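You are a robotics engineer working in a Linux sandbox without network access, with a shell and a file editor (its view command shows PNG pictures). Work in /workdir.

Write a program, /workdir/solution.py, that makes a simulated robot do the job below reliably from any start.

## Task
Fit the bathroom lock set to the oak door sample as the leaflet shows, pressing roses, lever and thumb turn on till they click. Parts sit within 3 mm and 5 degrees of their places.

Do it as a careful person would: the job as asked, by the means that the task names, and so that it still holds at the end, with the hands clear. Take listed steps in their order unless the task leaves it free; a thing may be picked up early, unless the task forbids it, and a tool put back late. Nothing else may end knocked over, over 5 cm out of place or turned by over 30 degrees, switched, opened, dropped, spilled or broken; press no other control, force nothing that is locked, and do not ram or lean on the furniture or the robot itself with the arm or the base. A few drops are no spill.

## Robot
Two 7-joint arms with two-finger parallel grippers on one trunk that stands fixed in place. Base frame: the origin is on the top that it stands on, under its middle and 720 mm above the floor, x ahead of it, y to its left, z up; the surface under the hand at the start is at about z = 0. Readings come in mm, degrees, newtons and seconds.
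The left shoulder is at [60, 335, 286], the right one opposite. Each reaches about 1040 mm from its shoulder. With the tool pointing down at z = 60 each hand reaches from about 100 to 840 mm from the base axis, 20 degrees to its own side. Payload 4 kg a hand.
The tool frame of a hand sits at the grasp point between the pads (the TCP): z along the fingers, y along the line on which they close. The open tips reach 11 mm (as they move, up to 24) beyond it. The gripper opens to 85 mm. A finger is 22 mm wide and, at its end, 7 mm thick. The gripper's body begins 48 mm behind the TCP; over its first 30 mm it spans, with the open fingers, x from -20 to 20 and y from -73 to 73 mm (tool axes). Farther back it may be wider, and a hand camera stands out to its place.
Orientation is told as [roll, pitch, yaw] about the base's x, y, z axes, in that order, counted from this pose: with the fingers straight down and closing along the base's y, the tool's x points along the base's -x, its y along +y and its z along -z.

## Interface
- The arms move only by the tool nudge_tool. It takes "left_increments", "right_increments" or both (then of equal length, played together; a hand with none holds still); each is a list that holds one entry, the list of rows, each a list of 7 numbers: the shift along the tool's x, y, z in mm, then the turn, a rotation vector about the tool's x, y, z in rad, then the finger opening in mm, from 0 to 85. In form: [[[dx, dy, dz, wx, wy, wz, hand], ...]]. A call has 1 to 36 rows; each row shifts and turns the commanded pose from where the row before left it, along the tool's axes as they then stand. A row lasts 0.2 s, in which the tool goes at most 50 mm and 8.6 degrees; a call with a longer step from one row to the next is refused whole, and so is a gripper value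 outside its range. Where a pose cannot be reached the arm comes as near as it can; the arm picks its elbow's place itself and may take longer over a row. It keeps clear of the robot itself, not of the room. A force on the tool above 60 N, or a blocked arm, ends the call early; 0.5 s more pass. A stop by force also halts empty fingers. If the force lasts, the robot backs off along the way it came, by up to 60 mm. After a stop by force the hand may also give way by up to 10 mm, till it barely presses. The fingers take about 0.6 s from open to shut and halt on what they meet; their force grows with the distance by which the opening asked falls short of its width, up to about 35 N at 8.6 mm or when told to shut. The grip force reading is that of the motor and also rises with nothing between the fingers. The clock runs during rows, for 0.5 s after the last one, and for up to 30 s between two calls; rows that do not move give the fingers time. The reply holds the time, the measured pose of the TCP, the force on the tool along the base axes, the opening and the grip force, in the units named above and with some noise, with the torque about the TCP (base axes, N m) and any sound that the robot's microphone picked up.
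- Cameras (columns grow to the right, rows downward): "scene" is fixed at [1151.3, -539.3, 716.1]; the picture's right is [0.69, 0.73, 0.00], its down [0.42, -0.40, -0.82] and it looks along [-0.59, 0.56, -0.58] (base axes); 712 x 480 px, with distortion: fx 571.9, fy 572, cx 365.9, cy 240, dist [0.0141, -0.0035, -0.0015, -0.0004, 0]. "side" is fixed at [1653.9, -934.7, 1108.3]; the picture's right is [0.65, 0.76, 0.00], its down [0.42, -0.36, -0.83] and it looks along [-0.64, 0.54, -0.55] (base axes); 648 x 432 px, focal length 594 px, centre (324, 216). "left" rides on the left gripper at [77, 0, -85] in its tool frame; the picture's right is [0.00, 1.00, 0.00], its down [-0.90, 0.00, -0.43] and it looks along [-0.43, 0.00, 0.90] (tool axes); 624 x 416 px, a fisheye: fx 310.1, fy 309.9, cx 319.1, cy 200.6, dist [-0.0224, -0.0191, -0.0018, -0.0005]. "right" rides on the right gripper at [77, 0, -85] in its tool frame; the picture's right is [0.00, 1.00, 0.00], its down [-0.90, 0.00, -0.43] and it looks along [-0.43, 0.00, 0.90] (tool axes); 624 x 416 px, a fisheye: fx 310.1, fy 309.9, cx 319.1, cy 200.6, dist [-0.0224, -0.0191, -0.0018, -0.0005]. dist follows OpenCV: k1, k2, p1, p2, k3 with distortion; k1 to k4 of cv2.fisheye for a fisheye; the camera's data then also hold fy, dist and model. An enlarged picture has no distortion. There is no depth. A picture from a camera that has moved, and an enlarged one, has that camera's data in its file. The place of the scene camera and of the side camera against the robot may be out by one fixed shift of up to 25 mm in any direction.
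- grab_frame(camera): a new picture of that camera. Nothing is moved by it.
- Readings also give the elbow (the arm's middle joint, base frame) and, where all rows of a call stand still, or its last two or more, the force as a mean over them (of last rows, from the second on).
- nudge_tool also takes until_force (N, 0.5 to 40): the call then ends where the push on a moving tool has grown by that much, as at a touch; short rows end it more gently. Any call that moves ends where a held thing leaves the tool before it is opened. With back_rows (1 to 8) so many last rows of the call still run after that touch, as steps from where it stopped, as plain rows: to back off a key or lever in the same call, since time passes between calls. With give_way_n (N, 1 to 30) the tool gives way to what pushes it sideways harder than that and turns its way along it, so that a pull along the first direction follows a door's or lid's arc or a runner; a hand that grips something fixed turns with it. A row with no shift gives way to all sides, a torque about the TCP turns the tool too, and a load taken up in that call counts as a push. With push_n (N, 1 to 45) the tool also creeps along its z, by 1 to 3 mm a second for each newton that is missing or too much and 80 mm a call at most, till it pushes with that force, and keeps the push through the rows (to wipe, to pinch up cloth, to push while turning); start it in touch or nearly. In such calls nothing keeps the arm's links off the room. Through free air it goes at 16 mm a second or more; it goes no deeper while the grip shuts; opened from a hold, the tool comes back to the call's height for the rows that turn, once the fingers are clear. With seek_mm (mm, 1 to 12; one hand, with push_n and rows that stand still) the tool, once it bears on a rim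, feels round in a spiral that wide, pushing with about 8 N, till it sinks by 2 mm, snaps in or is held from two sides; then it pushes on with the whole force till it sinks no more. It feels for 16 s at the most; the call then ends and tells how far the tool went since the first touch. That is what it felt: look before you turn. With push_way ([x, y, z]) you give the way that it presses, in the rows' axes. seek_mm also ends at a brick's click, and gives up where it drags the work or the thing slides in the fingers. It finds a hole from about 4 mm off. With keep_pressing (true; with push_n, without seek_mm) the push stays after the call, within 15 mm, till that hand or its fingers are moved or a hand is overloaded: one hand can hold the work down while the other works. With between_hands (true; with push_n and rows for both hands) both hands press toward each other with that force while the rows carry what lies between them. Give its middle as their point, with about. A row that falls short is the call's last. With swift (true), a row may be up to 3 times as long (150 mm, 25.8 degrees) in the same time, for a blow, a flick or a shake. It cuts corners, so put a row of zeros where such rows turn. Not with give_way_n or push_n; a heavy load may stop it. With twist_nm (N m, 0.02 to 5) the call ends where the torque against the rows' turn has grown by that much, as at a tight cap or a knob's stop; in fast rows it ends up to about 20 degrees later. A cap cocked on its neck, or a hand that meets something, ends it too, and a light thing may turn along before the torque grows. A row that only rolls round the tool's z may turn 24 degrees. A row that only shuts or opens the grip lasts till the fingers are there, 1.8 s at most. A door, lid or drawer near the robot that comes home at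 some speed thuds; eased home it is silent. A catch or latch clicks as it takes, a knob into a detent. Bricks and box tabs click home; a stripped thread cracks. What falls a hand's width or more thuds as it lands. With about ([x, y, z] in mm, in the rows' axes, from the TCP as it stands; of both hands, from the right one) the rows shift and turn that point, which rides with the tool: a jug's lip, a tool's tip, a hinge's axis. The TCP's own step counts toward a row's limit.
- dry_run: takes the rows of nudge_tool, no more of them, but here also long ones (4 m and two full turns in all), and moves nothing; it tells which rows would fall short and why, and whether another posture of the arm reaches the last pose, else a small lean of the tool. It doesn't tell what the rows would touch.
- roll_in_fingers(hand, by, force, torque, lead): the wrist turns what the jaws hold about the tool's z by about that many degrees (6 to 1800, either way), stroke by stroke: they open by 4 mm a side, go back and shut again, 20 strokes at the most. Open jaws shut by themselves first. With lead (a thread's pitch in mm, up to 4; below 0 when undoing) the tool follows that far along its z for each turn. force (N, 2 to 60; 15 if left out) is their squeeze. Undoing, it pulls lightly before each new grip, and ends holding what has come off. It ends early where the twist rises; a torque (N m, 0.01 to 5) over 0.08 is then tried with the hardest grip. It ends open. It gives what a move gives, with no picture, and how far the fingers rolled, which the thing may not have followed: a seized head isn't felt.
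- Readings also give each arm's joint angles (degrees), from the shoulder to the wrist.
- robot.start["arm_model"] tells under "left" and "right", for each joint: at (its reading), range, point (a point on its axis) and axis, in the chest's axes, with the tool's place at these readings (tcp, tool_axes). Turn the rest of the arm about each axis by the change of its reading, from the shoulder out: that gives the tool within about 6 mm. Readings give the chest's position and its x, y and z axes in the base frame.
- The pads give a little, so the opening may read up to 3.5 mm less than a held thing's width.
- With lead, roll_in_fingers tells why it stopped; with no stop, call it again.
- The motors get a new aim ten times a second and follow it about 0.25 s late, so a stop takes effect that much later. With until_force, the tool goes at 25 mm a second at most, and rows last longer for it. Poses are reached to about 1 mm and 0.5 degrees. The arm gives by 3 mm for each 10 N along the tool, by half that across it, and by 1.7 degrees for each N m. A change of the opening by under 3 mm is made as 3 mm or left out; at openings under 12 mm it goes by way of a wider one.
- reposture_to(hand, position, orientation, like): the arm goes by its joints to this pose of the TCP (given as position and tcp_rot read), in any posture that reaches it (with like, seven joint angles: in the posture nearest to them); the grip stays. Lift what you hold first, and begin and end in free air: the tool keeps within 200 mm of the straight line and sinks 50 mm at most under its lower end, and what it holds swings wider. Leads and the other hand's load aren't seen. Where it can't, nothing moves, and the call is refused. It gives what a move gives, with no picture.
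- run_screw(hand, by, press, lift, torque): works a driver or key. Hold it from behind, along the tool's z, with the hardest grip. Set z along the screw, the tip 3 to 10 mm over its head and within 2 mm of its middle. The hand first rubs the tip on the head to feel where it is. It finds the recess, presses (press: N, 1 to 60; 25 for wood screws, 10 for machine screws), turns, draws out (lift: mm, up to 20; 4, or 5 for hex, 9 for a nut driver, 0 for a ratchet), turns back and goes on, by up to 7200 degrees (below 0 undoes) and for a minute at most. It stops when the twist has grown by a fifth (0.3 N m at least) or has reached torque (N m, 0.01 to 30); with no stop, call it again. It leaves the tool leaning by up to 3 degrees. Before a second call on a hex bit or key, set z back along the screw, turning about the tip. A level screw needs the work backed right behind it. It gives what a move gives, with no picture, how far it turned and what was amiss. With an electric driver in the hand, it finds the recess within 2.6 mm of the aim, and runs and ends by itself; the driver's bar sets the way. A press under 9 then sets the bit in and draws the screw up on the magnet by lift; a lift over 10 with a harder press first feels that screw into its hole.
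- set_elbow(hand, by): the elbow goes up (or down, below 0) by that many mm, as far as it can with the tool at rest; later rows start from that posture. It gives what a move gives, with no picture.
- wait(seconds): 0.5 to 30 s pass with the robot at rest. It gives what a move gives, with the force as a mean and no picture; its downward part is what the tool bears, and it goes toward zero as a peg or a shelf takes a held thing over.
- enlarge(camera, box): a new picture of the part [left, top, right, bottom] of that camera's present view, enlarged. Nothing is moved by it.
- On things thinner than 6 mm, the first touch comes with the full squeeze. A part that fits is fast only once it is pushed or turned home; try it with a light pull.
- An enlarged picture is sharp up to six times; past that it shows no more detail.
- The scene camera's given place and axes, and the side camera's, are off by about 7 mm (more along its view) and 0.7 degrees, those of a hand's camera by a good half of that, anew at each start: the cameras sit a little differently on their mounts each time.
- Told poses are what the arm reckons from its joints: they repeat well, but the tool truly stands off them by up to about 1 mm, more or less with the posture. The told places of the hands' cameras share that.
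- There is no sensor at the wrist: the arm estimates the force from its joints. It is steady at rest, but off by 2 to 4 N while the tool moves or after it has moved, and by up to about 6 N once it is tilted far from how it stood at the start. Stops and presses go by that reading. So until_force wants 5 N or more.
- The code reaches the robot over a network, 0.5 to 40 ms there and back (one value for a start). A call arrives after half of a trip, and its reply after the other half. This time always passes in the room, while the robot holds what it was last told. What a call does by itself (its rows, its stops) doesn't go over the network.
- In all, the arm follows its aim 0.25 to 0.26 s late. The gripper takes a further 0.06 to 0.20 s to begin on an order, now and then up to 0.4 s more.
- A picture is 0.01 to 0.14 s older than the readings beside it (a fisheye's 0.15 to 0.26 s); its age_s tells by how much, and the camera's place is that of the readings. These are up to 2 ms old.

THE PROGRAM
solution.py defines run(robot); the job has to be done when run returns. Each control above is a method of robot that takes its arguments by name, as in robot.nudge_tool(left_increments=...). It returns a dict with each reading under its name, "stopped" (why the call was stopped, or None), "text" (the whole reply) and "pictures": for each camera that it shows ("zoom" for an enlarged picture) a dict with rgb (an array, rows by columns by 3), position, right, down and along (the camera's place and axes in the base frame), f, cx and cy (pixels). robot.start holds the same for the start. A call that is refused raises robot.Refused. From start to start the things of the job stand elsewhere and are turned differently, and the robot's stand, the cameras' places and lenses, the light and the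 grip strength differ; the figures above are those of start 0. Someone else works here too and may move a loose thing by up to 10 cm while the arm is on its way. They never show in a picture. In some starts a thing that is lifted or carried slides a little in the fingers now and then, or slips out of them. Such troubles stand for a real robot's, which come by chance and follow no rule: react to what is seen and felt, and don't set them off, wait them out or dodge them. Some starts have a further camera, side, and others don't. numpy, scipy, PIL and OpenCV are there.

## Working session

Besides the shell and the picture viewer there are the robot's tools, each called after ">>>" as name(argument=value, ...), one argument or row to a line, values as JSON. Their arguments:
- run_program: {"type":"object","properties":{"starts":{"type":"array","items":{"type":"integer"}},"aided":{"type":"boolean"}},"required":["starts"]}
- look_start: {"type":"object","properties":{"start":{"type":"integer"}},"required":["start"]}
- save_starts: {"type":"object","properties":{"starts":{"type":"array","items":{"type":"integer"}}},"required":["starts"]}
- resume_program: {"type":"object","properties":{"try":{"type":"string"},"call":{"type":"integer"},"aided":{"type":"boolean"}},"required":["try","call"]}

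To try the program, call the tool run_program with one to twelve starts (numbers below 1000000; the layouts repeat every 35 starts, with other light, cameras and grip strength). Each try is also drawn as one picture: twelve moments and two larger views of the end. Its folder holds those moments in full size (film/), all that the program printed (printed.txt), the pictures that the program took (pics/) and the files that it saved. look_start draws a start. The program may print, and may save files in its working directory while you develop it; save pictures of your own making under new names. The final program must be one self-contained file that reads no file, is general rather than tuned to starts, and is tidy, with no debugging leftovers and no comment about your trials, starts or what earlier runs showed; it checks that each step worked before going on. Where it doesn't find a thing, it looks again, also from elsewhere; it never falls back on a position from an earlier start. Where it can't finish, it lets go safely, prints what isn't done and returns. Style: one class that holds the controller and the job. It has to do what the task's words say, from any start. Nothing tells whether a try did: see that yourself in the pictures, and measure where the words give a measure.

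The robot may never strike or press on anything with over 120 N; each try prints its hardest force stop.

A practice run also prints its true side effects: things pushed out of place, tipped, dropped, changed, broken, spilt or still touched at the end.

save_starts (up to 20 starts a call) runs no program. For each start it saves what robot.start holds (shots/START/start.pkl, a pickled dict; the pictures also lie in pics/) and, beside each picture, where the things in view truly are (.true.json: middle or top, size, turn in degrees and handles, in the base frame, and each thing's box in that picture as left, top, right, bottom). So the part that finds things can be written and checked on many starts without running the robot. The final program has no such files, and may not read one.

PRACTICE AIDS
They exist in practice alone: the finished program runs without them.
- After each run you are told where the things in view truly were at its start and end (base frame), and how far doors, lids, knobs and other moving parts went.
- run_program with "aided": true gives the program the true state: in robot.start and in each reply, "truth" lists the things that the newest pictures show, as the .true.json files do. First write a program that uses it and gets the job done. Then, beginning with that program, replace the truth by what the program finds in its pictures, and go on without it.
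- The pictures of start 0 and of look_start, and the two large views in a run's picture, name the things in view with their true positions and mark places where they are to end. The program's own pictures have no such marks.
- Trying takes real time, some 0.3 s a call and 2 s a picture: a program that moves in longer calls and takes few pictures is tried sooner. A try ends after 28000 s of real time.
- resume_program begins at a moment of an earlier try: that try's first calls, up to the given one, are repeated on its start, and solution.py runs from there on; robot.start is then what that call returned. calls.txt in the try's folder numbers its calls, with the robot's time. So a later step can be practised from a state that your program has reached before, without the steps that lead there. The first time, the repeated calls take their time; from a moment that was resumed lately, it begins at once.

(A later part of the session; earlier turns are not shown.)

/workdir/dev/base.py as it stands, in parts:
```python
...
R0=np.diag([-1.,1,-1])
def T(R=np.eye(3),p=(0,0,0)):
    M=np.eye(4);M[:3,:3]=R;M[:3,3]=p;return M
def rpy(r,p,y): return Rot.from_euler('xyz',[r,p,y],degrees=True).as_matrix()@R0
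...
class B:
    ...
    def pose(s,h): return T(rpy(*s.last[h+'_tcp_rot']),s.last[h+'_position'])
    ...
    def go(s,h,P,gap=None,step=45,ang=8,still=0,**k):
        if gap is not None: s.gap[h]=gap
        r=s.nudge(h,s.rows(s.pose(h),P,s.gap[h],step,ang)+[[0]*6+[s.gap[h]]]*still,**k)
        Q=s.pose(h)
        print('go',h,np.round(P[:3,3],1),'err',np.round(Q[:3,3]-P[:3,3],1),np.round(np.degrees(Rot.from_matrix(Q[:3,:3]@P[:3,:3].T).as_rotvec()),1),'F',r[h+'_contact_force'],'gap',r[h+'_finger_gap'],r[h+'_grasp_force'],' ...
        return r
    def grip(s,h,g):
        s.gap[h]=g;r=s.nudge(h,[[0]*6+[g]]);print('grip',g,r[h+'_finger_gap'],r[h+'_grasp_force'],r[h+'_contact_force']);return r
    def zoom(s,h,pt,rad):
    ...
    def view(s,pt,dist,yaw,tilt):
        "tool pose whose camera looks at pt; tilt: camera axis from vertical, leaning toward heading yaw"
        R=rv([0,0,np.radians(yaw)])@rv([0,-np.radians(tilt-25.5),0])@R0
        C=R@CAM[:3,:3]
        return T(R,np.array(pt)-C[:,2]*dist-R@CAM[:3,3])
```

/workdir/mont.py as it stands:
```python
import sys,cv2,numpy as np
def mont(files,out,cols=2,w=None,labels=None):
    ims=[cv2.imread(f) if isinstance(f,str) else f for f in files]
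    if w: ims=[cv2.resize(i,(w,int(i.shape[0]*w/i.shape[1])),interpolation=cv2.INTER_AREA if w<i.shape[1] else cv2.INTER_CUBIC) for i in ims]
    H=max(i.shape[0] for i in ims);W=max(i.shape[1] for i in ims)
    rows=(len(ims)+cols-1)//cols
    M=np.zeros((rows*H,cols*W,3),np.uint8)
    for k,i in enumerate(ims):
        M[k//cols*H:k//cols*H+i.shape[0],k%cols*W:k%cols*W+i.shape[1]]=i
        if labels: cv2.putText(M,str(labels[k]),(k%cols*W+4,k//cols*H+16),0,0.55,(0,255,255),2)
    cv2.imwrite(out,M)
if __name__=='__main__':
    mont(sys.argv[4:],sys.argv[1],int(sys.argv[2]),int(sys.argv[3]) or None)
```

>>> run_program(
  starts=[0],
)

```text
start 0: the program ran to its end; ended at 52 s after 47 calls; force stops 0; side effects: none; picture: runs/004_start0/film.png
truly, at the start (base frame, mm): tubular latch middle [304.0, -29.0, 11.0], turned 103.0 degrees; thick spindle middle [105.0, 115.0, 46.0], turned 0.0 degrees; tubular bolt middle [168.0, -47.0, 10.0], turned 21.0 degrees; thin spindle middle [105.0, 50.0, 42.0], turned 0.0 degrees; door rose middle [780.0, -72.0, 9.0], turned 76.0 degrees; door rose middle [635.0, 165.0, 10.0], turned -174.0 degrees; lever handle middle [724.0, 96.0, 24.0], turned 8.0 degrees; thumb turn middle [488.0, -36.0, 10.0], turned 153.0 degrees
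truly, at the end (base frame, mm): tubular latch middle [304.0, -29.0, 11.0], turned 103.0 degrees; thick spindle middle [105.0, 115.0, 46.0], turned 0.0 degrees; tubular bolt middle [168.0, -47.0, 10.0], turned 21.0 degrees; thin spindle middle [105.0, 50.0, 42.0], turned 0.0 degrees; door rose middle [780.0, -72.0, 9.0], turned 76.0 degrees; door rose middle [635.0, 165.0, 10.0], turned -174.0 degrees; lever handle middle [724.0, 96.0, 24.0], turned 8.0 degrees; thumb turn middle [488.0, -36.0, 10.0], turned 153.0 degrees; step ladder middle [430.0, 650.0, 175.0], turned 90.0 degrees
es; it has an f, cx and cy of its own (624, 624, 3)
go right [250.6 -59.8 119.2] err [-0.5 -0.2  0.6] [ 0.2  0.  -0.3] F [1.5, -1.5, 0.4] gap 85.0 0.1 q [10.9, 39.0, -78.4, 138.4, 79.6, 54.4, 64.2] t 31.0
zoom [241, 122, 396, 278] 3.81 times; it has an f, cx and cy of its own (624, 624, 3)
go right [358.3 -74.6 113.4] err [-30.2   4.2   1.5] [ -1.7   0.4 -30. ] F [-0.8, -0.4, -0.2] gap 85.0 0.1 q [-1.8, 109.2, -138.4, 121.5, 82.8, 117.4, 175.5] t 34.7
zoom [244, 95, 411, 263] 3.47 times; it has an f, cx and cy of its own (624, 624, 3)
go right [168.  -24.7 132.5] err [-0.2  0.6  0.3] [ 0.1 -0.2 -0. ] F [1.8, 1.3, -0.1] gap 85.0 0.1 q [32.5, 69.9, -91.5, 104.7, 55.2, 100.4, 132.2] t 36.9
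zoom [245, 125, 393, 273] 4.04 times; it has an f, cx and cy of its own (624, 624, 3)
go right [ 168.  -108.7  118.2] err [ 0.2 11.7  2.5] [-5.9  0.2 -0. ] F [-1.3, 0.7, 0.3] gap 85.0 0.1 q [0.0, 58.3, -104.6, 144.7, 71.9, 64.6, 121.5] t 38.8
zoom [243, 128, 393, 278] 3.98 times; it has an f, cx and cy of its own (624, 624, 3)
go right [215.2 -86.6 118.2] err [-2.1 -0.9 -0. ] [ 0.2 -0.2 -1.4] F [0.0, 0.5, 0.6] gap 85.0 0.0 q [10.0, 105.6, -139.8, 131.3, 68.1, 117.5, 175.5] t 41.6
zoom [244, 125, 393, 273] 4.01 times; it has an f, cx and cy of its own (624, 624, 3)
go right [488.  -13.7 132.5] err [-242.3  -64.3  -11.9] [32.7 14.4 40.5] F [0.1, -0.1, 0.2] gap 85.0 0.1 q [8.3, 101.7, -133.8, 125.6, 71.2, 117.5, 175.6] t 42.6
zoom [1, 0, 70, 52] 1.45 times; it has an f, cx and cy of its own (624, 624, 3)
go right [ 488.  -106.9  112.4] err [-234.7   26.5    8. ] [-10.2  -1.9  40.4] F [-0.4, -0.4, 0.1] gap 85.0 0.0 q [7.1, 101.8, -133.9, 125.3, 71.7, 117.7, 175.3] t 43.4
zoom [1, 0, 70, 67] 1.35 times; it has an f, cx and cy of its own (624, 624, 3)
go right [434.6 -66.8 118.2] err [ 0.1 -0.4  0.3] [ 0.4 -0.2 -0.3] F [0.9, -1.4, 0.0] gap 85.0 0.1 q [-7.9, 82.9, -106.8, 119.5, 95.3, 98.0, 99.0] t 47.0
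zoom [278, 158, 359, 239] 7.51 times; it has an f, cx and cy of its own (624, 624, 3)
go right [417.1 -36.  112.4] err [0.1 0.3 0.1] [-0.1 -0.   0.1] F [1.0, -0.3, 0.8] gap 85.0 0.0 q [6.2, 72.8, -92.9, 116.6, 94.0, 98.1, 58.2] t 48.8
zoom [278, 160, 359, 240] 7.51 times; it has an f, cx and cy of its own (624, 624, 3)
go right [542.3 -81.6 112.4] err [-53.1  19.4  -0. ] [  0.3   0.1 -58.5] F [-0.6, -1.0, 1.5] gap 85.0 0.0 q [-16.1, 98.1, -118.7, 105.4, 92.9, 95.0, 175.1] t 52.0
zoom [279, 107, 374, 201] 6.29 times; it has an f, cx and cy of its own (624, 624, 3)
43.47870182991028
```

```bash
cd /workdir; ls runs; ls runs/*/pics | tail -8
```

```text
003_start0
004_start0
047_zoom.json
047_zoom.png
050_zoom.json
050_zoom.png
052_zoom.json
052_zoom.png
054_zoom.json
054_zoom.png
```

```bash
cd /workdir; head -32 runs/004_start0/printed.txt | cut -c1-220; ls runs/004_start0/pics/*.png | xargs -n1 basename | tr '\n' ' '; P=runs/004_start0/pics; python mont.py v/a.png 3 520 $(ls $P/*zoom.png | head -9)
```

```text
go left [330. 380. 380.] err [ 0.2 -0.3  0.2] [-0.3 -0.1  0.1] F [0.9, -0.2, 1.2] gap 85.0 0.0 q [57.9, -13.7, 54.2, 99.5, 10.8, 88.5, 175.1] t 4.8
go right [446.3 100.  217.6] err [-0.5 -0.2 -0.3] [-0.1 -0.1 -0.1] F [0.4, 0.5, 0.7] gap 85.0 0.0 q [29.4, 55.4, -40.6, 45.8, 19.6, 95.4, 122.4] t 7.1
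zoom [170, 51, 468, 350] 1.72 times; it has an f, cx and cy of its own (624, 624, 3)
4.5099194049835205
go right [380.8 100.  205.9] err [-0.5 -0.2  0.9] [0.2 0.2 0.1] F [1.2, 0.2, 0.1] gap 85.0 0.0 q [36.8, 36.7, -35.9, 82.0, 31.8, 66.2, 100.9] t 8.9
zoom [170, 52, 466, 349] 1.73 times; it has an f, cx and cy of its own (624, 624, 3)
6.172136306762695
go right [407.1  67.1 210.5] err [ 0.1 -0.4 -0.3] [-0.1 -0.1  0.2] F [1.8, -0.2, -0.1] gap 85.0 0.0 q [21.0, 40.3, -50.5, 81.9, 34.0, 68.7, 150.2] t 11.1
zoom [170, 51, 468, 350] 1.72 times; it has an f, cx and cy of its own (624, 624, 3)
8.02728271484375
go right [440.   79.6 216.3] err [-3.5 -1.9 -0.9] [ 0.9 -0.4 -4. ] F [1.5, -0.2, 0.3] gap 85.0 0.0 q [22.9, 75.5, -108.4, 64.0, 84.3, 117.3, 175.6] t 13.6
zoom [168, 51, 467, 349] 1.72 times; it has an f, cx and cy of its own (624, 624, 3)
10.296276569366455
go right [440.   17.1 193.4] err [-0.8  0.4 -0.1] [ 0.1 -0.1 -0.3] F [0.0, 0.4, 1.0] gap 85.0 0.0 q [-3.5, 81.5, -114.9, 95.9, 80.5, 94.1, 173.5] t 15.3
zoom [169, 50, 468, 349] 1.71 times; it has an f, cx and cy of its own (624, 624, 3)
12.0199294090271
go right [472.9  67.1 210.5] err [-31.4 -46.5 -16.8] [ 13.3   5.5 -41.9] F [0.0, 0.0, 1.7] gap 85.0 0.1 q [3.9, 90.6, -128.6, 94.0, 89.9, 110.1, 175.5] t 16.5
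zoom [167, 50, 467, 350] 1.70 times; it has an f, cx and cy of its own (624, 624, 3)
13.396961450576782
go right [440.    0.5 154.2] err [-0.4 -0.6 -0.1] [-0.6  0.2 -0.5] F [-0.4, -1.9, 0.9] gap 85.0 0.1 q [-11.8, 100.6, -124.9, 110.0, 91.8, 90.5, 175.3] t 18.1
zoom [158, 41, 480, 363] 1.53 times; it has an f, cx and cy of its own (624, 624, 3)
14.919496774673462
zoom [319, 63, 453, 197] 3.96 times; it has an f, cx and cy of its own (624, 624, 3)
zoom [184, 64, 317, 198] 3.97 times; it has an f, cx and cy of its own (624, 624, 3)
go right [ 4.396e+02 -1.000e-01  1.541e+02] err [0.2 0.1 0.2] [0. 0. 0.] F [-0.4, -2.0, 1.0] gap 85.0 0.1 q [-11.8, 100.6, -124.9, 110.0, 91.8, 90.5, 175.3] t 19.0
go right [439.8  -0.  154.3] err [-0.1  0.  -0.1] [0. 0. 0.] F [-0.4, -2.0, 1.0] gap 85.0 0.1 q [-11.8, 100.6, -124.9, 110.0, 91.8, 90.5, 175.3] t 19.8
go right [439.7  -0.  154.2] err [0. 0. 0.] [0. 0. 0.] F [-0.4, -2.0, 1.0] gap 85.0 0.1 q [-11.8, 100.6, -124.9, 110.0, 91.8, 90.5, 175.3] t 20.5
go right [439.7  -0.  154.2] err [0.  0.  0.1] [0. 0. 0.] F [-0.4, -2.0, 1.0] gap 85.0 0.0 q [-11.8, 100.6, -124.9, 110.0, 91.8, 90.5, 175.3] t 21.2
go right [440.   33.4 245.1] err [-0.3 -0.5 -0.1] [ 0.2 -0.1  0.1] F [0.4, -0.9, 1.2] gap 85.0 0.0 q [12.7, 77.6, -120.4, 77.0, 83.9, 117.3, 175.4] t 23.4
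go right [304.   -6.7 133.5] err [ 0.3  1.  -0. ] [-0.1 -0.1 -0.1] F [1.8, 0.6, -0.4] gap 85.0 0.1 q [23.1, 69.6, -86.1, 90.5, 61.7, 105.2, 157.0] t 26.1
zoom [241, 121, 397, 277] 3.81 times; it has an f, cx and cy of its own (624, 624, 3)
go right [304.  -90.7 119.2] err [0.5 0.3 0.9] [-0.1 -0.1  0.2] F [-0.6, -0.2, -0.1] gap 85.0 0.1 q [-18.6, 77.5, -107.5, 131.8, 77.7, 76.8, 153.5] t 28.3
000_left.png 000_right.png 000_scene.png 000_side.png 004_zoom.png 006_zoom.png 008_zoom.png 011_zoom.png 013_zoom.png 015_zoom.png 017_zoom.png 018_zoom.png 019_zoom.png 020_right.png 029_zoom.png 031_zoom.png 033_zoom.png 036_zoom.png 038_zoom.png 040_zoom.png 043_zoom.png 045_zoom.png 047_zoom.png 050_zoom.png 052_zoom.png 054_zoom.png 
```

View /workdir/v/a.png

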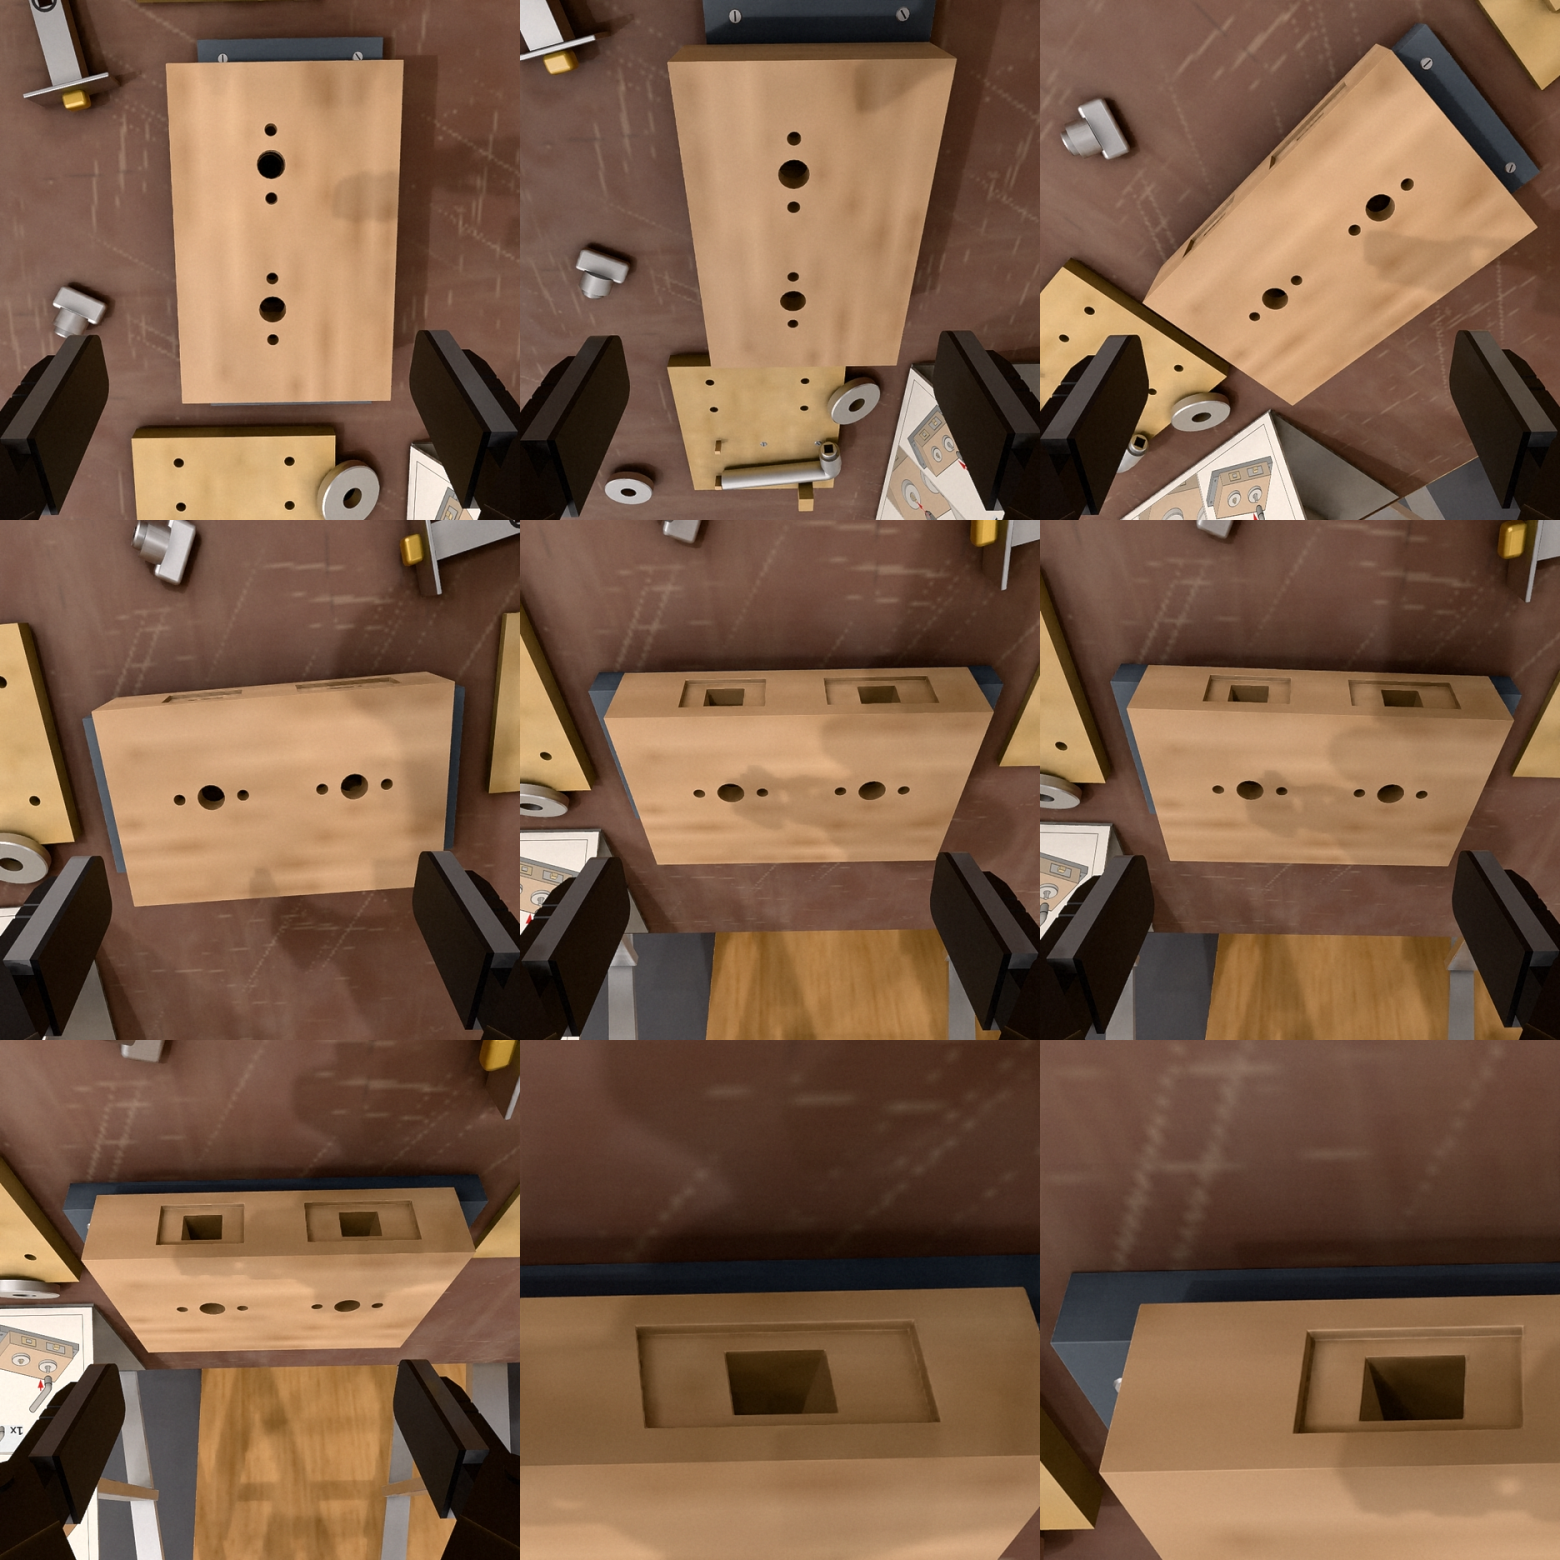

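```bash
cd /workdir; P=runs/004_start0/pics; python mont.py v/a.png 4 400 $P/0{29,31,33,36,38,40,43,50,52,54}_zoom.png $P/020_right.png
```

```text
(no output)
```

View /workdir/v/a.png

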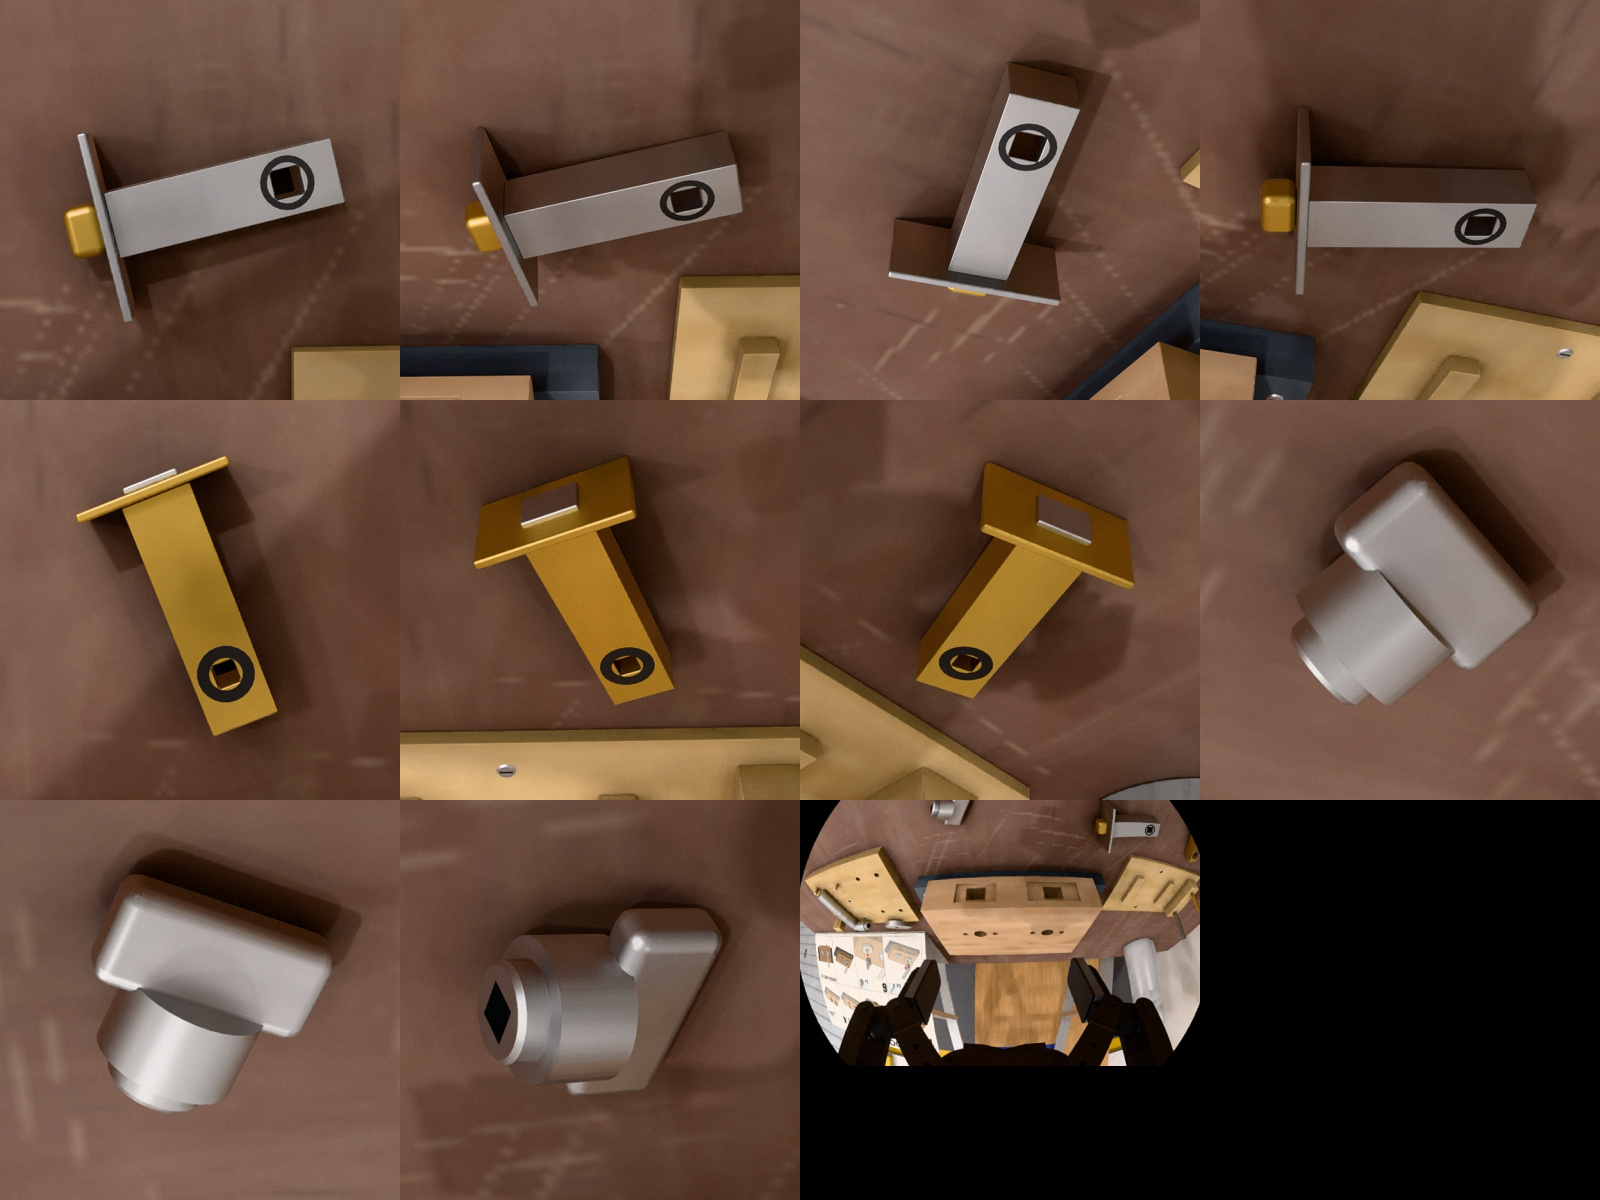

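```bash
cd /workdir; cat > dev/kin0.py <<'E'
class Kin:
    def __init__(s,m,chest):
        s.at=np.radians(m['at']);s.ax=np.array(m['axis']);s.ax/=np.linalg.norm(s.ax,axis=1)[:,None]
        s.pt=np.array(m['point'])+chest;s.lo,s.hi=np.radians(m['range']).T
        s.M=T(Rot.from_matrix(np.array(m['tool_axes']).T).as_matrix(),np.array(m['tcp'])+chest)
        s.K=np.array([np.cross(np.eye(3),a) for a in s.ax]);s.K2=s.K@s.K
    def fk(s,q):
        n=len(q);R=np.tile(np.eye(3),(n,1,1));p=np.zeros((n,3));P=np.empty((n,7,3));A=np.empty((n,7,3))
        for i in range(7):
            P[:,i]=R@s.pt[i]+p;A[:,i]=R@s.ax[i];d=(q[:,i]-s.at[i])[:,None,None]
            R=R@(np.eye(3)+np.sin(d)*s.K[i]+(1-np.cos(d))*s.K2[i]);p=P[:,i]-R@s.pt[i]
        return R@s.M[:3,:3],R@s.M[:3,3]+p,P,A
    def ik(s,G,q,it=60):
        q=q.copy();mid=(s.lo+s.hi)/2;half=(s.hi-s.lo)/2
        for k in range(it):
            R,p,P,A=s.fk(q)
            e=np.c_[(G[...,:3,3]-p)/300,Rot.from_matrix(G[...,:3,:3]@R.transpose(0,2,1)).as_rotvec()]
            J=np.concatenate([np.cross(A,p[:,None]-P)/300,A],2).transpose(0,2,1)
            Jp=J.transpose(0,2,1)@np.linalg.inv(J@J.transpose(0,2,1)+1e-3*np.eye(6))
            z=-0.2*((q-mid)/half)**5*(k<it-8)
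            z=z+0.15*np.cross(A,P[:,3:4]-P)[:,:,2]/400*(np.arange(7)<3)*(k<it-8)
            d=(Jp@(e[...,None]-J@z[...,None]))[...,0]+z
            q=np.clip(q+d/np.maximum(1,np.abs(d).max(1,keepdims=True)/0.4),s.lo+.05,s.hi-.05)
        return q,np.linalg.norm(e,axis=1)*300,P
def repo(b,h,P):
    K=Kin(b.r.start['arm_model'][h],np.array(b.r.start['chest position']))
    q0=np.radians(b.last[h+'_joint angles'])
    S=np.r_[[q0],np.random.default_rng(0).uniform(K.lo,K.hi,(60,7))*[.4,.6,.6,1,1,1,1]]
    q,e,J=K.ik(P,S)
    c=np.abs(q-q0).sum(1)*0.3-J[:,3,2]/200+3*(((q-(K.lo+K.hi)/2)/((K.hi-K.lo)/2))**8).sum(1)+100*(e>1)
    i=c.argmin()
    o=Rot.from_matrix(P[:3,:3]@R0).as_euler('xyz',degrees=True)
    t0=b.last['t']
    try:
        b.last=b.r.reposture_to(hand=h,position=P[:3,3].tolist(),orientation=o.tolist(),like=np.degrees(q[i]).tolist())
    except b.r.Refused as x:
        print('REFUSED',x,np.degrees(q0).round(),np.degrees(q[i]).round(),e[i]);return False
    R,p,_,_=K.fk(np.radians([b.last[h+'_joint angles']]))
    print('repo',h,P[:3,3].round(),'err',(b.pose(h)[:3,3]-P[:3,3]).round(1),'fk',(p[0]-b.pose(h)[:3,3]).round(1),'want',np.degrees(q[i]).round(),'got',np.round(b.last[h+'_joint angles']),'dt',round(b.last['t']-t0,1),b.last['stopped'],[k for k in b.last if not k.startswith(('left_','right_','chest','t','pic','stop'))])
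    return True
E
cat > dev/e2.py <<'E'
def run(robot):
    np.set_printoptions(suppress=True,linewidth=200)
    b=B(robot);h='right'
    repo(b,'left',T(rpy(0,0,-30),[330,380,380]))
    print(b.last['text'])
    for pt,rad,dist,views in [([780,-72,9],40,230,[(20,15),(20,60),(76,62),(-30,60)]),([724,96,24],80,260,[(30,30),(0,50),(70,45)]),([700,85,14],140,380,[(30,25),(70,45)]),([170,80,14],130,380,[(90,10),(60,40),(130,40)]),([105,82,50],65,260,[(120,50),(170,45)])]:
        for yaw,tilt in views:
            if repo(b,h,b.view(pt,dist,yaw,tilt)): b.zoom(h,pt,rad)
    repo(b,h,T(rpy(0,0,0),[350,-300,330]))
    h='left'
    for pt,rad,dist,views in [([440,100,64],125,280,[(0,10),(-90,20),(-90,50),(-45,40),(-170,30)]),([724,96,24],80,280,[(-30,30)])]:
        for yaw,tilt in views:
            if repo(b,h,b.view(pt,dist,yaw,tilt)): b.zoom(h,pt,rad)
    # gripper portraits
    repo(b,'left',T(rpy(0,0,0),[380,120,260]))
    repo(b,'right',b.view([380,120,340],400,90,90))
    for yaw in (0,-90):
        b.go('left',T(rpy(0,0,yaw),[380,120,260]))
        for g in ((85,20) if yaw==0 else (85,50,20,0)):
            b.grip('left',g);b.r.wait(seconds=.5);b.zoom('right',[380,120,350],150)
    robot.grab_frame(camera='left');robot.grab_frame(camera='right')
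E
cat dev/base.py dev/kin0.py dev/e2.py > solution.py
```

```text
(no output)
```

>>> run_program(
  starts=[0],
)

```text
start 0: the program ran to its end; ended at 166 s after 63 calls; force stops 0; side effects: none; picture: runs/005_start0/film.png
truly, at the start (base frame, mm): tubular latch middle [304.0, -29.0, 11.0], turned 103.0 degrees; thick spindle middle [105.0, 115.0, 46.0], turned 0.0 degrees; tubular bolt middle [168.0, -47.0, 10.0], turned 21.0 degrees; thin spindle middle [105.0, 50.0, 42.0], turned 0.0 degrees; door rose middle [780.0, -72.0, 9.0], turned 76.0 degrees; door rose middle [635.0, 165.0, 10.0], turned -174.0 degrees; lever handle middle [724.0, 96.0, 24.0], turned 8.0 degrees; thumb turn middle [488.0, -36.0, 10.0], turned 153.0 degrees
truly, at the end (base frame, mm): tubular latch middle [304.0, -29.0, 11.0], turned 103.0 degrees; thick spindle middle [105.0, 115.0, 46.0], turned 0.0 degrees; tubular bolt middle [168.0, -47.0, 10.0], turned 21.0 degrees; thin spindle middle [105.0, 50.0, 42.0], turned 0.0 degrees; door rose middle [780.0, -72.0, 9.0], turned 76.0 degrees; door rose middle [635.0, 165.0, 10.0], turned -174.0 degrees; lever handle middle [724.0, 96.0, 24.0], turned 8.0 degrees; thumb turn middle [488.0, -36.0, 10.0], turned 153.0 degrees
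81, 61, 458, 339] 1.90 times; it has an f, cx and cy of its own (624, 624, 3)
repo left [440. 209. 199.] err [ 0.  -0.5  0.4] fk [0.4 0.8 0. ] want [-12.  20. -13. 110. -26.  52. -75.] got [-14.  20. -16. 110. -24.  52. -76.] dt 3.5 None []
zoom [180, 61, 457, 338] 1.91 times; it has an f, cx and cy of its own (624, 624, 3)
repo left [380. 160. 215.] err [-0.1  0.3 -0.3] fk [-0.3  0.4 -0.1] want [ -95.  -20.  -98.  120.  -38.   51. -117.] got [ -93.  -22.  -94.  121.  -41.   53. -114.] dt 4.5 None []
zoom [180, 61, 457, 338] 1.91 times; it has an f, cx and cy of its own (624, 624, 3)
repo left [496. 110. 228.] err [ 0.1  0.3 -0.4] fk [0.  0.4 0. ] want [-127.  -40. -124.   79.  -34.   83.   -6.] got [-126.  -41. -121.   79.  -35.   83.   -5.] dt 6.3 None []
zoom [180, 62, 457, 339] 1.91 times; it has an f, cx and cy of its own (624, 624, 3)
repo left [675. 124. 188.] err [-0.2 -0.4 -0.2] fk [-0.1  0.2 -0.1] want [-143.  -59. -118.   52.  -52.   87. -143.] got [-142.  -60. -114.   52.  -55.   88. -142.] dt 7.7 None []
zoom [230, 112, 408, 289] 3.30 times; it has an f, cx and cy of its own (624, 624, 3)
repo left [380. 120. 260.] err [-0.3  0.  -0.1] fk [0.3 0.  0.3] want [ -95.  -42.  -85.   99.  -42.   86. -165.] got [ -96.  -44.  -84.   99.  -43.   88. -163.] dt 2.9 None []
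repo right [ 380. -170.  373.] err [-0.2 -0.2 -0.4] fk [-0.   0.2 -0.2] want [104. -24. 111. 116. -44.  71. -63.] got [104. -24. 111. 117. -44.  71. -62.] dt 4.8 None []
go left [380. 120. 260.] err [-0.1  0.   0. ] [-0.1 -0.1  0.1] F [-0.6, -0.2, 1.5] gap 85.0 0.0 q [-95.5, -43.7, -83.4, 99.3, -43.4, 87.7, -163.5] t 149.3
grip 85 85.0 0.0 [-0.7, -0.2, 1.5]
zoom [203, 92, 436, 324] 2.38 times; it has an f, cx and cy of its own (624, 624, 3)
grip 20 19.9 0.0 [-0.6, -0.2, 1.5]
zoom [203, 92, 435, 324] 2.39 times; it has an f, cx and cy of its own (624, 624, 3)
go left [380. 120. 260.] err [ 0.6 -0.3 -0.1] [ 0.2  0.3 -0.4] F [-1.3, -1.1, -0.3] gap 19.9 0.0 q [-99.8, -27.2, -107.2, 98.8, -26.8, 74.7, -91.2] t 156.4
grip 85 85.0 0.1 [-1.5, -1.2, -0.2]
zoom [203, 92, 436, 324] 2.38 times; it has an f, cx and cy of its own (624, 624, 3)
grip 50 50.3 0.1 [-1.4, -1.3, -0.3]
zoom [203, 92, 436, 324] 2.38 times; it has an f, cx and cy of its own (624, 624, 3)
grip 20 20.3 0.2 [-1.3, -1.3, -0.3]
zoom [203, 92, 436, 324] 2.38 times; it has an f, cx and cy of its own (624, 624, 3)
grip 0 0.0 25.3 [-1.3, -1.4, -0.4]
zoom [203, 92, 436, 324] 2.38 times; it has an f, cx and cy of its own (624, 624, 3)
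```

```bash
cd /workdir; R=$(ls -d runs/* | tail -1); grep -v '^zoom' $R/printed.txt | cut -c1-260; ls $R/pics/*.png | xargs -n1 basename | tr '\n' ' '
```

```text
repo left [330. 380. 380.] err [ 7.5 -1.9 -2.6] fk [-0.6 -0.2  0.3] want [ -35.   -5.  -22.   98.   -2.   87. -136.] got [ -32.   -2.  -21.   95.   -0.   89. -137.] dt 15.2 None []
t: 15.2
left_position: [337.5, 378.1, 377.4]
left_tcp_rot: [-1.5, 2.3, -32.2]
left_contact_force: [23.2, -3.1, -7.1]
left_torque: [0.15, 2.05, -1.09]
left_finger_gap: 85.0
left_grasp_force: 0.0
left_joint angles: [-31.8, -2.0, -21.1, 95.4, -0.2, 89.2, -137.0]
left_elbow: [43.1, 326.1, 705.8]
right_position: [426.7, -171.3, 335.8]
right_tcp_rot: [0.1, 0.0, 0.1]
right_contact_force: [0.1, -0.1, 0.0]
right_torque: [0.01, 0.03, 0.0]
right_finger_gap: 85.0
right_grasp_force: 0.2
right_joint angles: [-11.5, 17.6, -47.4, 86.1, 12.9, 81.8, 143.8]
right_elbow: [178.9, -361.9, 688.1]
chest position: [0.1, -0.0, 285.8]
chest axes: [[1.0, 0.0, -0.0004], [0.0, 1.0, -0.0001], [0.0004, 0.0001, 1.0]]
REFUSED it found no way there; nothing moved [-12.  18. -47.  86.  13.  82. 144.] [  48.   69. -109.    5.  -58.  -96.   25.] 477.1085815852791
repo right [ 698. -102.   98.] err [ 0.   0.1 -0.6] fk [ 0.4 -0.5  0.1] want [  3.  48. -26.  93.  72.  18. 119.] got [  4.  48. -25.  93.  71.  17. 119.] dt 4.1 None []
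repo right [ 758. -160.   94.] err [ 0.2 -0.5 -0.4] fk [-0.1 -0.1 -0. ] want [  7.  63.  19.  55. 122. -68. 103.] got [  6.  63.  19.  55. 122. -68. 103.] dt 5.1 None []
repo right [704. -28.  98.] err [ 0.1 -0.1 -0.2] fk [0.1 1.  0.8] want [42. 58.  8. 63. 33. 51. 93.] got [41. 58.  6. 62. 35. 52. 92.] dt 7.8 None []
REFUSED it found no way there; nothing moved [41. 58.  6. 62. 35. 52. 92.] [  30.   74.   85.    5.   93. -102.   -9.] 92.94502189855781
repo right [630.  96. 146.] err [-0.4 -0.1 -0.1] fk [ 0.6 -0.6 -0.3] want [ 38.  52. -13.  62.  35.  53. 117.] got [ 38.  52. -13.  62.  34.  53. 118.] dt 2.3 None []
repo right [696.  18. 153.] err [-0.1  0.6 -0.1] fk [ 0.5 -0.4  0.2] want [  22.   55.   -0.   49.  -16.   63. -127.] got [  23.   55.    2.   49.  -18.   63. -126.] dt 13.0 None []
REFUSED it found no way there; nothing moved [  23.   55.    2.   49.  -18.   63. -126.] [  32.   61.   -9.   19. -165. -103.  -58.] 422.7829950398744
repo right [643. -73. 228.] err [-0.4 -0.4  0. ] fk [0.  0.1 0.3] want [  18.   40.    4.   67.  -21.   63. -118.] got [  18.   40.    4.   67.  -21.   64. -117.] dt 1.6 None []
repo right [170.  66. 286.] err [-0.3 -0.4  0.2] fk [ 0.2 -0.2  0.2] want [ 108.   33.   54.   80.  -17.   93. -145.] got [ 107.   32.   51.   80.  -16.   93. -146.] dt 4.8 None []
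repo right [ 96. -49. 242.] err [ 0.3  0.2 -0.2] fk [-0.4 -0.   0.4] want [112.  -9.  19. 129.  14.  48. 138.] got [110.  -8.  17. 129.  14.  48. 139.] dt 15.1 None []
repo right [265. -34. 242.] err [-0.2  0.2 -0.2] fk [-0.1  0.3  0.2] want [ 75.  12.  38. 111. -24.  63. -75.] got [ 73.  11.  36. 111. -24.  63. -76.] dt 11.5 None []
repo right [152.   1. 172.] err [-0.2 -0.  -0.1] fk [-0.1 -0.2 -0.2] want [ 72.  10.  20. 132. -46.  38. -76.] got [ 73.  10.  21. 132. -46.  38. -75.] dt 2.1 None []
repo right [187.  68. 179.] err [ 0.2  0.2 -0.3] fk [-0.7 -0.5 -0.4] want [ 70.  27.  16. 100. -28.  65. -50.] got [ 69.  27.  15. 100. -27.  64. -51.] dt 2.2 None []
repo right [ 350. -300.  330.] err [-0.2  0.2 -0.5] fk [-0.2  0.2  0.2] want [  87.   27.  116.  106.  -24.   87. -147.] got [  85.   30.  117.  106.  -26.   89. -144.] dt 5.5 None []
repo left [443. 100. 237.] err [-0.1  0.4 -0.1] fk [0.6 0.4 0.3] want [  4.  38. -41.  77.  14.  85. 136.] got [  3.  39. -43.  77.  15.  85. 136.] dt 14.4 None []
repo left [440. 127. 235.] err [ 0.1 -0.2 -0.1] fk [-0.3  0.1  0.2] want [  20.   23.  -16.   92.   11.   69. -129.] got [  20.   24.  -16.   92.   11.   69. -129.] dt 14.1 None []
repo left [440. 209. 199.] err [ 0.  -0.5  0.4] fk [0.4 0.8 0. ] want [-12.  20. -13. 110. -26.  52. -75.] got [-14.  20. -16. 110. -24.  52. -76.] dt 3.5 None []
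repo left [380. 160. 215.] err [-0.1  0.3 -0.3] fk [-0.3  0.4 -0.1] want [ -95.  -20.  -98.  120.  -38.   51. -117.] got [ -93.  -22.  -94.  121.  -41.   53. -114.] dt 4.5 None []
repo left [496. 110. 228.] err [ 0.1  0.3 -0.4] fk [0.  0.4 0. ] want [-127.  -40. -124.   79.  -34.   83.   -6.] got [-126.  -41. -121.   79.  -35.   83.   -5.] dt 6.3 None []
repo left [675. 124. 188.] err [-0.2 -0.4 -0.2] fk [-0.1  0.2 -0.1] want [-143.  -59. -118.   52.  -52.   87. -143.] got [-142.  -60. -114.   52.  -55.   88. -142.] dt 7.7 None []
repo left [380. 120. 260.] err [-0.3  0.  -0.1] fk [0.3 0.  0.3] want [ -95.  -42.  -85.   99.  -42.   86. -165.] got [ -96.  -44.  -84.   99.  -43.   88. -163.] dt 2.9 None []
repo right [ 380. -170.  373.] err [-0.2 -0.2 -0.4] fk [-0.   0.2 -0.2] want [104. -24. 111. 116. -44.  71. -63.] got [104. -24. 111. 117. -44.  71. -62.] dt 4.8 None []
go left [380. 120. 260.] err [-0.1  0.   0. ] [-0.1 -0.1  0.1] F [-0.6, -0.2, 1.5] gap 85.0 0.0 q [-95.5, -43.7, -83.4, 99.3, -43.4, 87.7, -163.5] t 149.3
grip 85 85.0 0.0 [-0.7, -0.2, 1.5]
grip 20 19.9 0.0 [-0.6, -0.2, 1.5]
go left [380. 120. 260.] err [ 0.6 -0.3 -0.1] [ 0.2  0.3 -0.4] F [-1.3, -1.1, -0.3] gap 19.9 0.0 q [-99.8, -27.2, -107.2, 98.8, -26.8, 74.7, -91.2] t 156.4
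grip 85 85.0 0.1 [-1.5, -1.2, -0.2]
grip 50 50.3 0.1 [-1.4, -1.3, -0.3]
grip 20 20.3 0.2 [-1.3, -1.3, -0.3]
grip 0 0.0 25.3 [-1.3, -1.4, -0.4]
000_left.png 000_right.png 000_scene.png 000_side.png 005_zoom.png 008_zoom.png 011_zoom.png 014_zoom.png 017_zoom.png 020_zoom.png 023_zoom.png 026_zoom.png 029_zoom.png 031_zoom.png 033_zoom.png 038_zoom.png 041_zoom.png 043_zoom.png 046_zoom.png 048_zoom.png 051_zoom.png 058_zoom.png 061_zoom.png 066_zoom.png 069_zoom.png 072_zoom.png 076_zoom.png 077_left.png 078_right.png 
```

```bash
cd /workdir; P=runs/005_start0/pics; python mont.py v/a.png 4 420 $P/0{05,08,11,14,17,20,23,26,29,31,33,51}_zoom.png;  python mont.py v/b.png 3 480 $P/0{58,61,66,69,72,76}_zoom.png; grep -ho '"name": "step ladder[^}]*' shots/3/pics/*.true.json | head -1;grep -ho '"name": "lock set leaf[^}]*' shots/3/pics/*.true.json | head -1
```

```text
"name": "step ladder", "centre": [430.0, 650.0, 175.0], "size": [440.0, 1090.0, 1790.0], "yaw": 90.0, "tilt": 0, "foot_top_z": [-720.0, 1070.0], "box": [323, -128, 619, 455]
"name": "lock set leaflet", "centre": [780.0, 307.0, 133.0], "size": [420.0, 193.0, 265.0], "yaw": 0.0, "tilt": 0, "foot_top_z": [0.0, 265.0], "box": [180, 194, 316, 402]
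```

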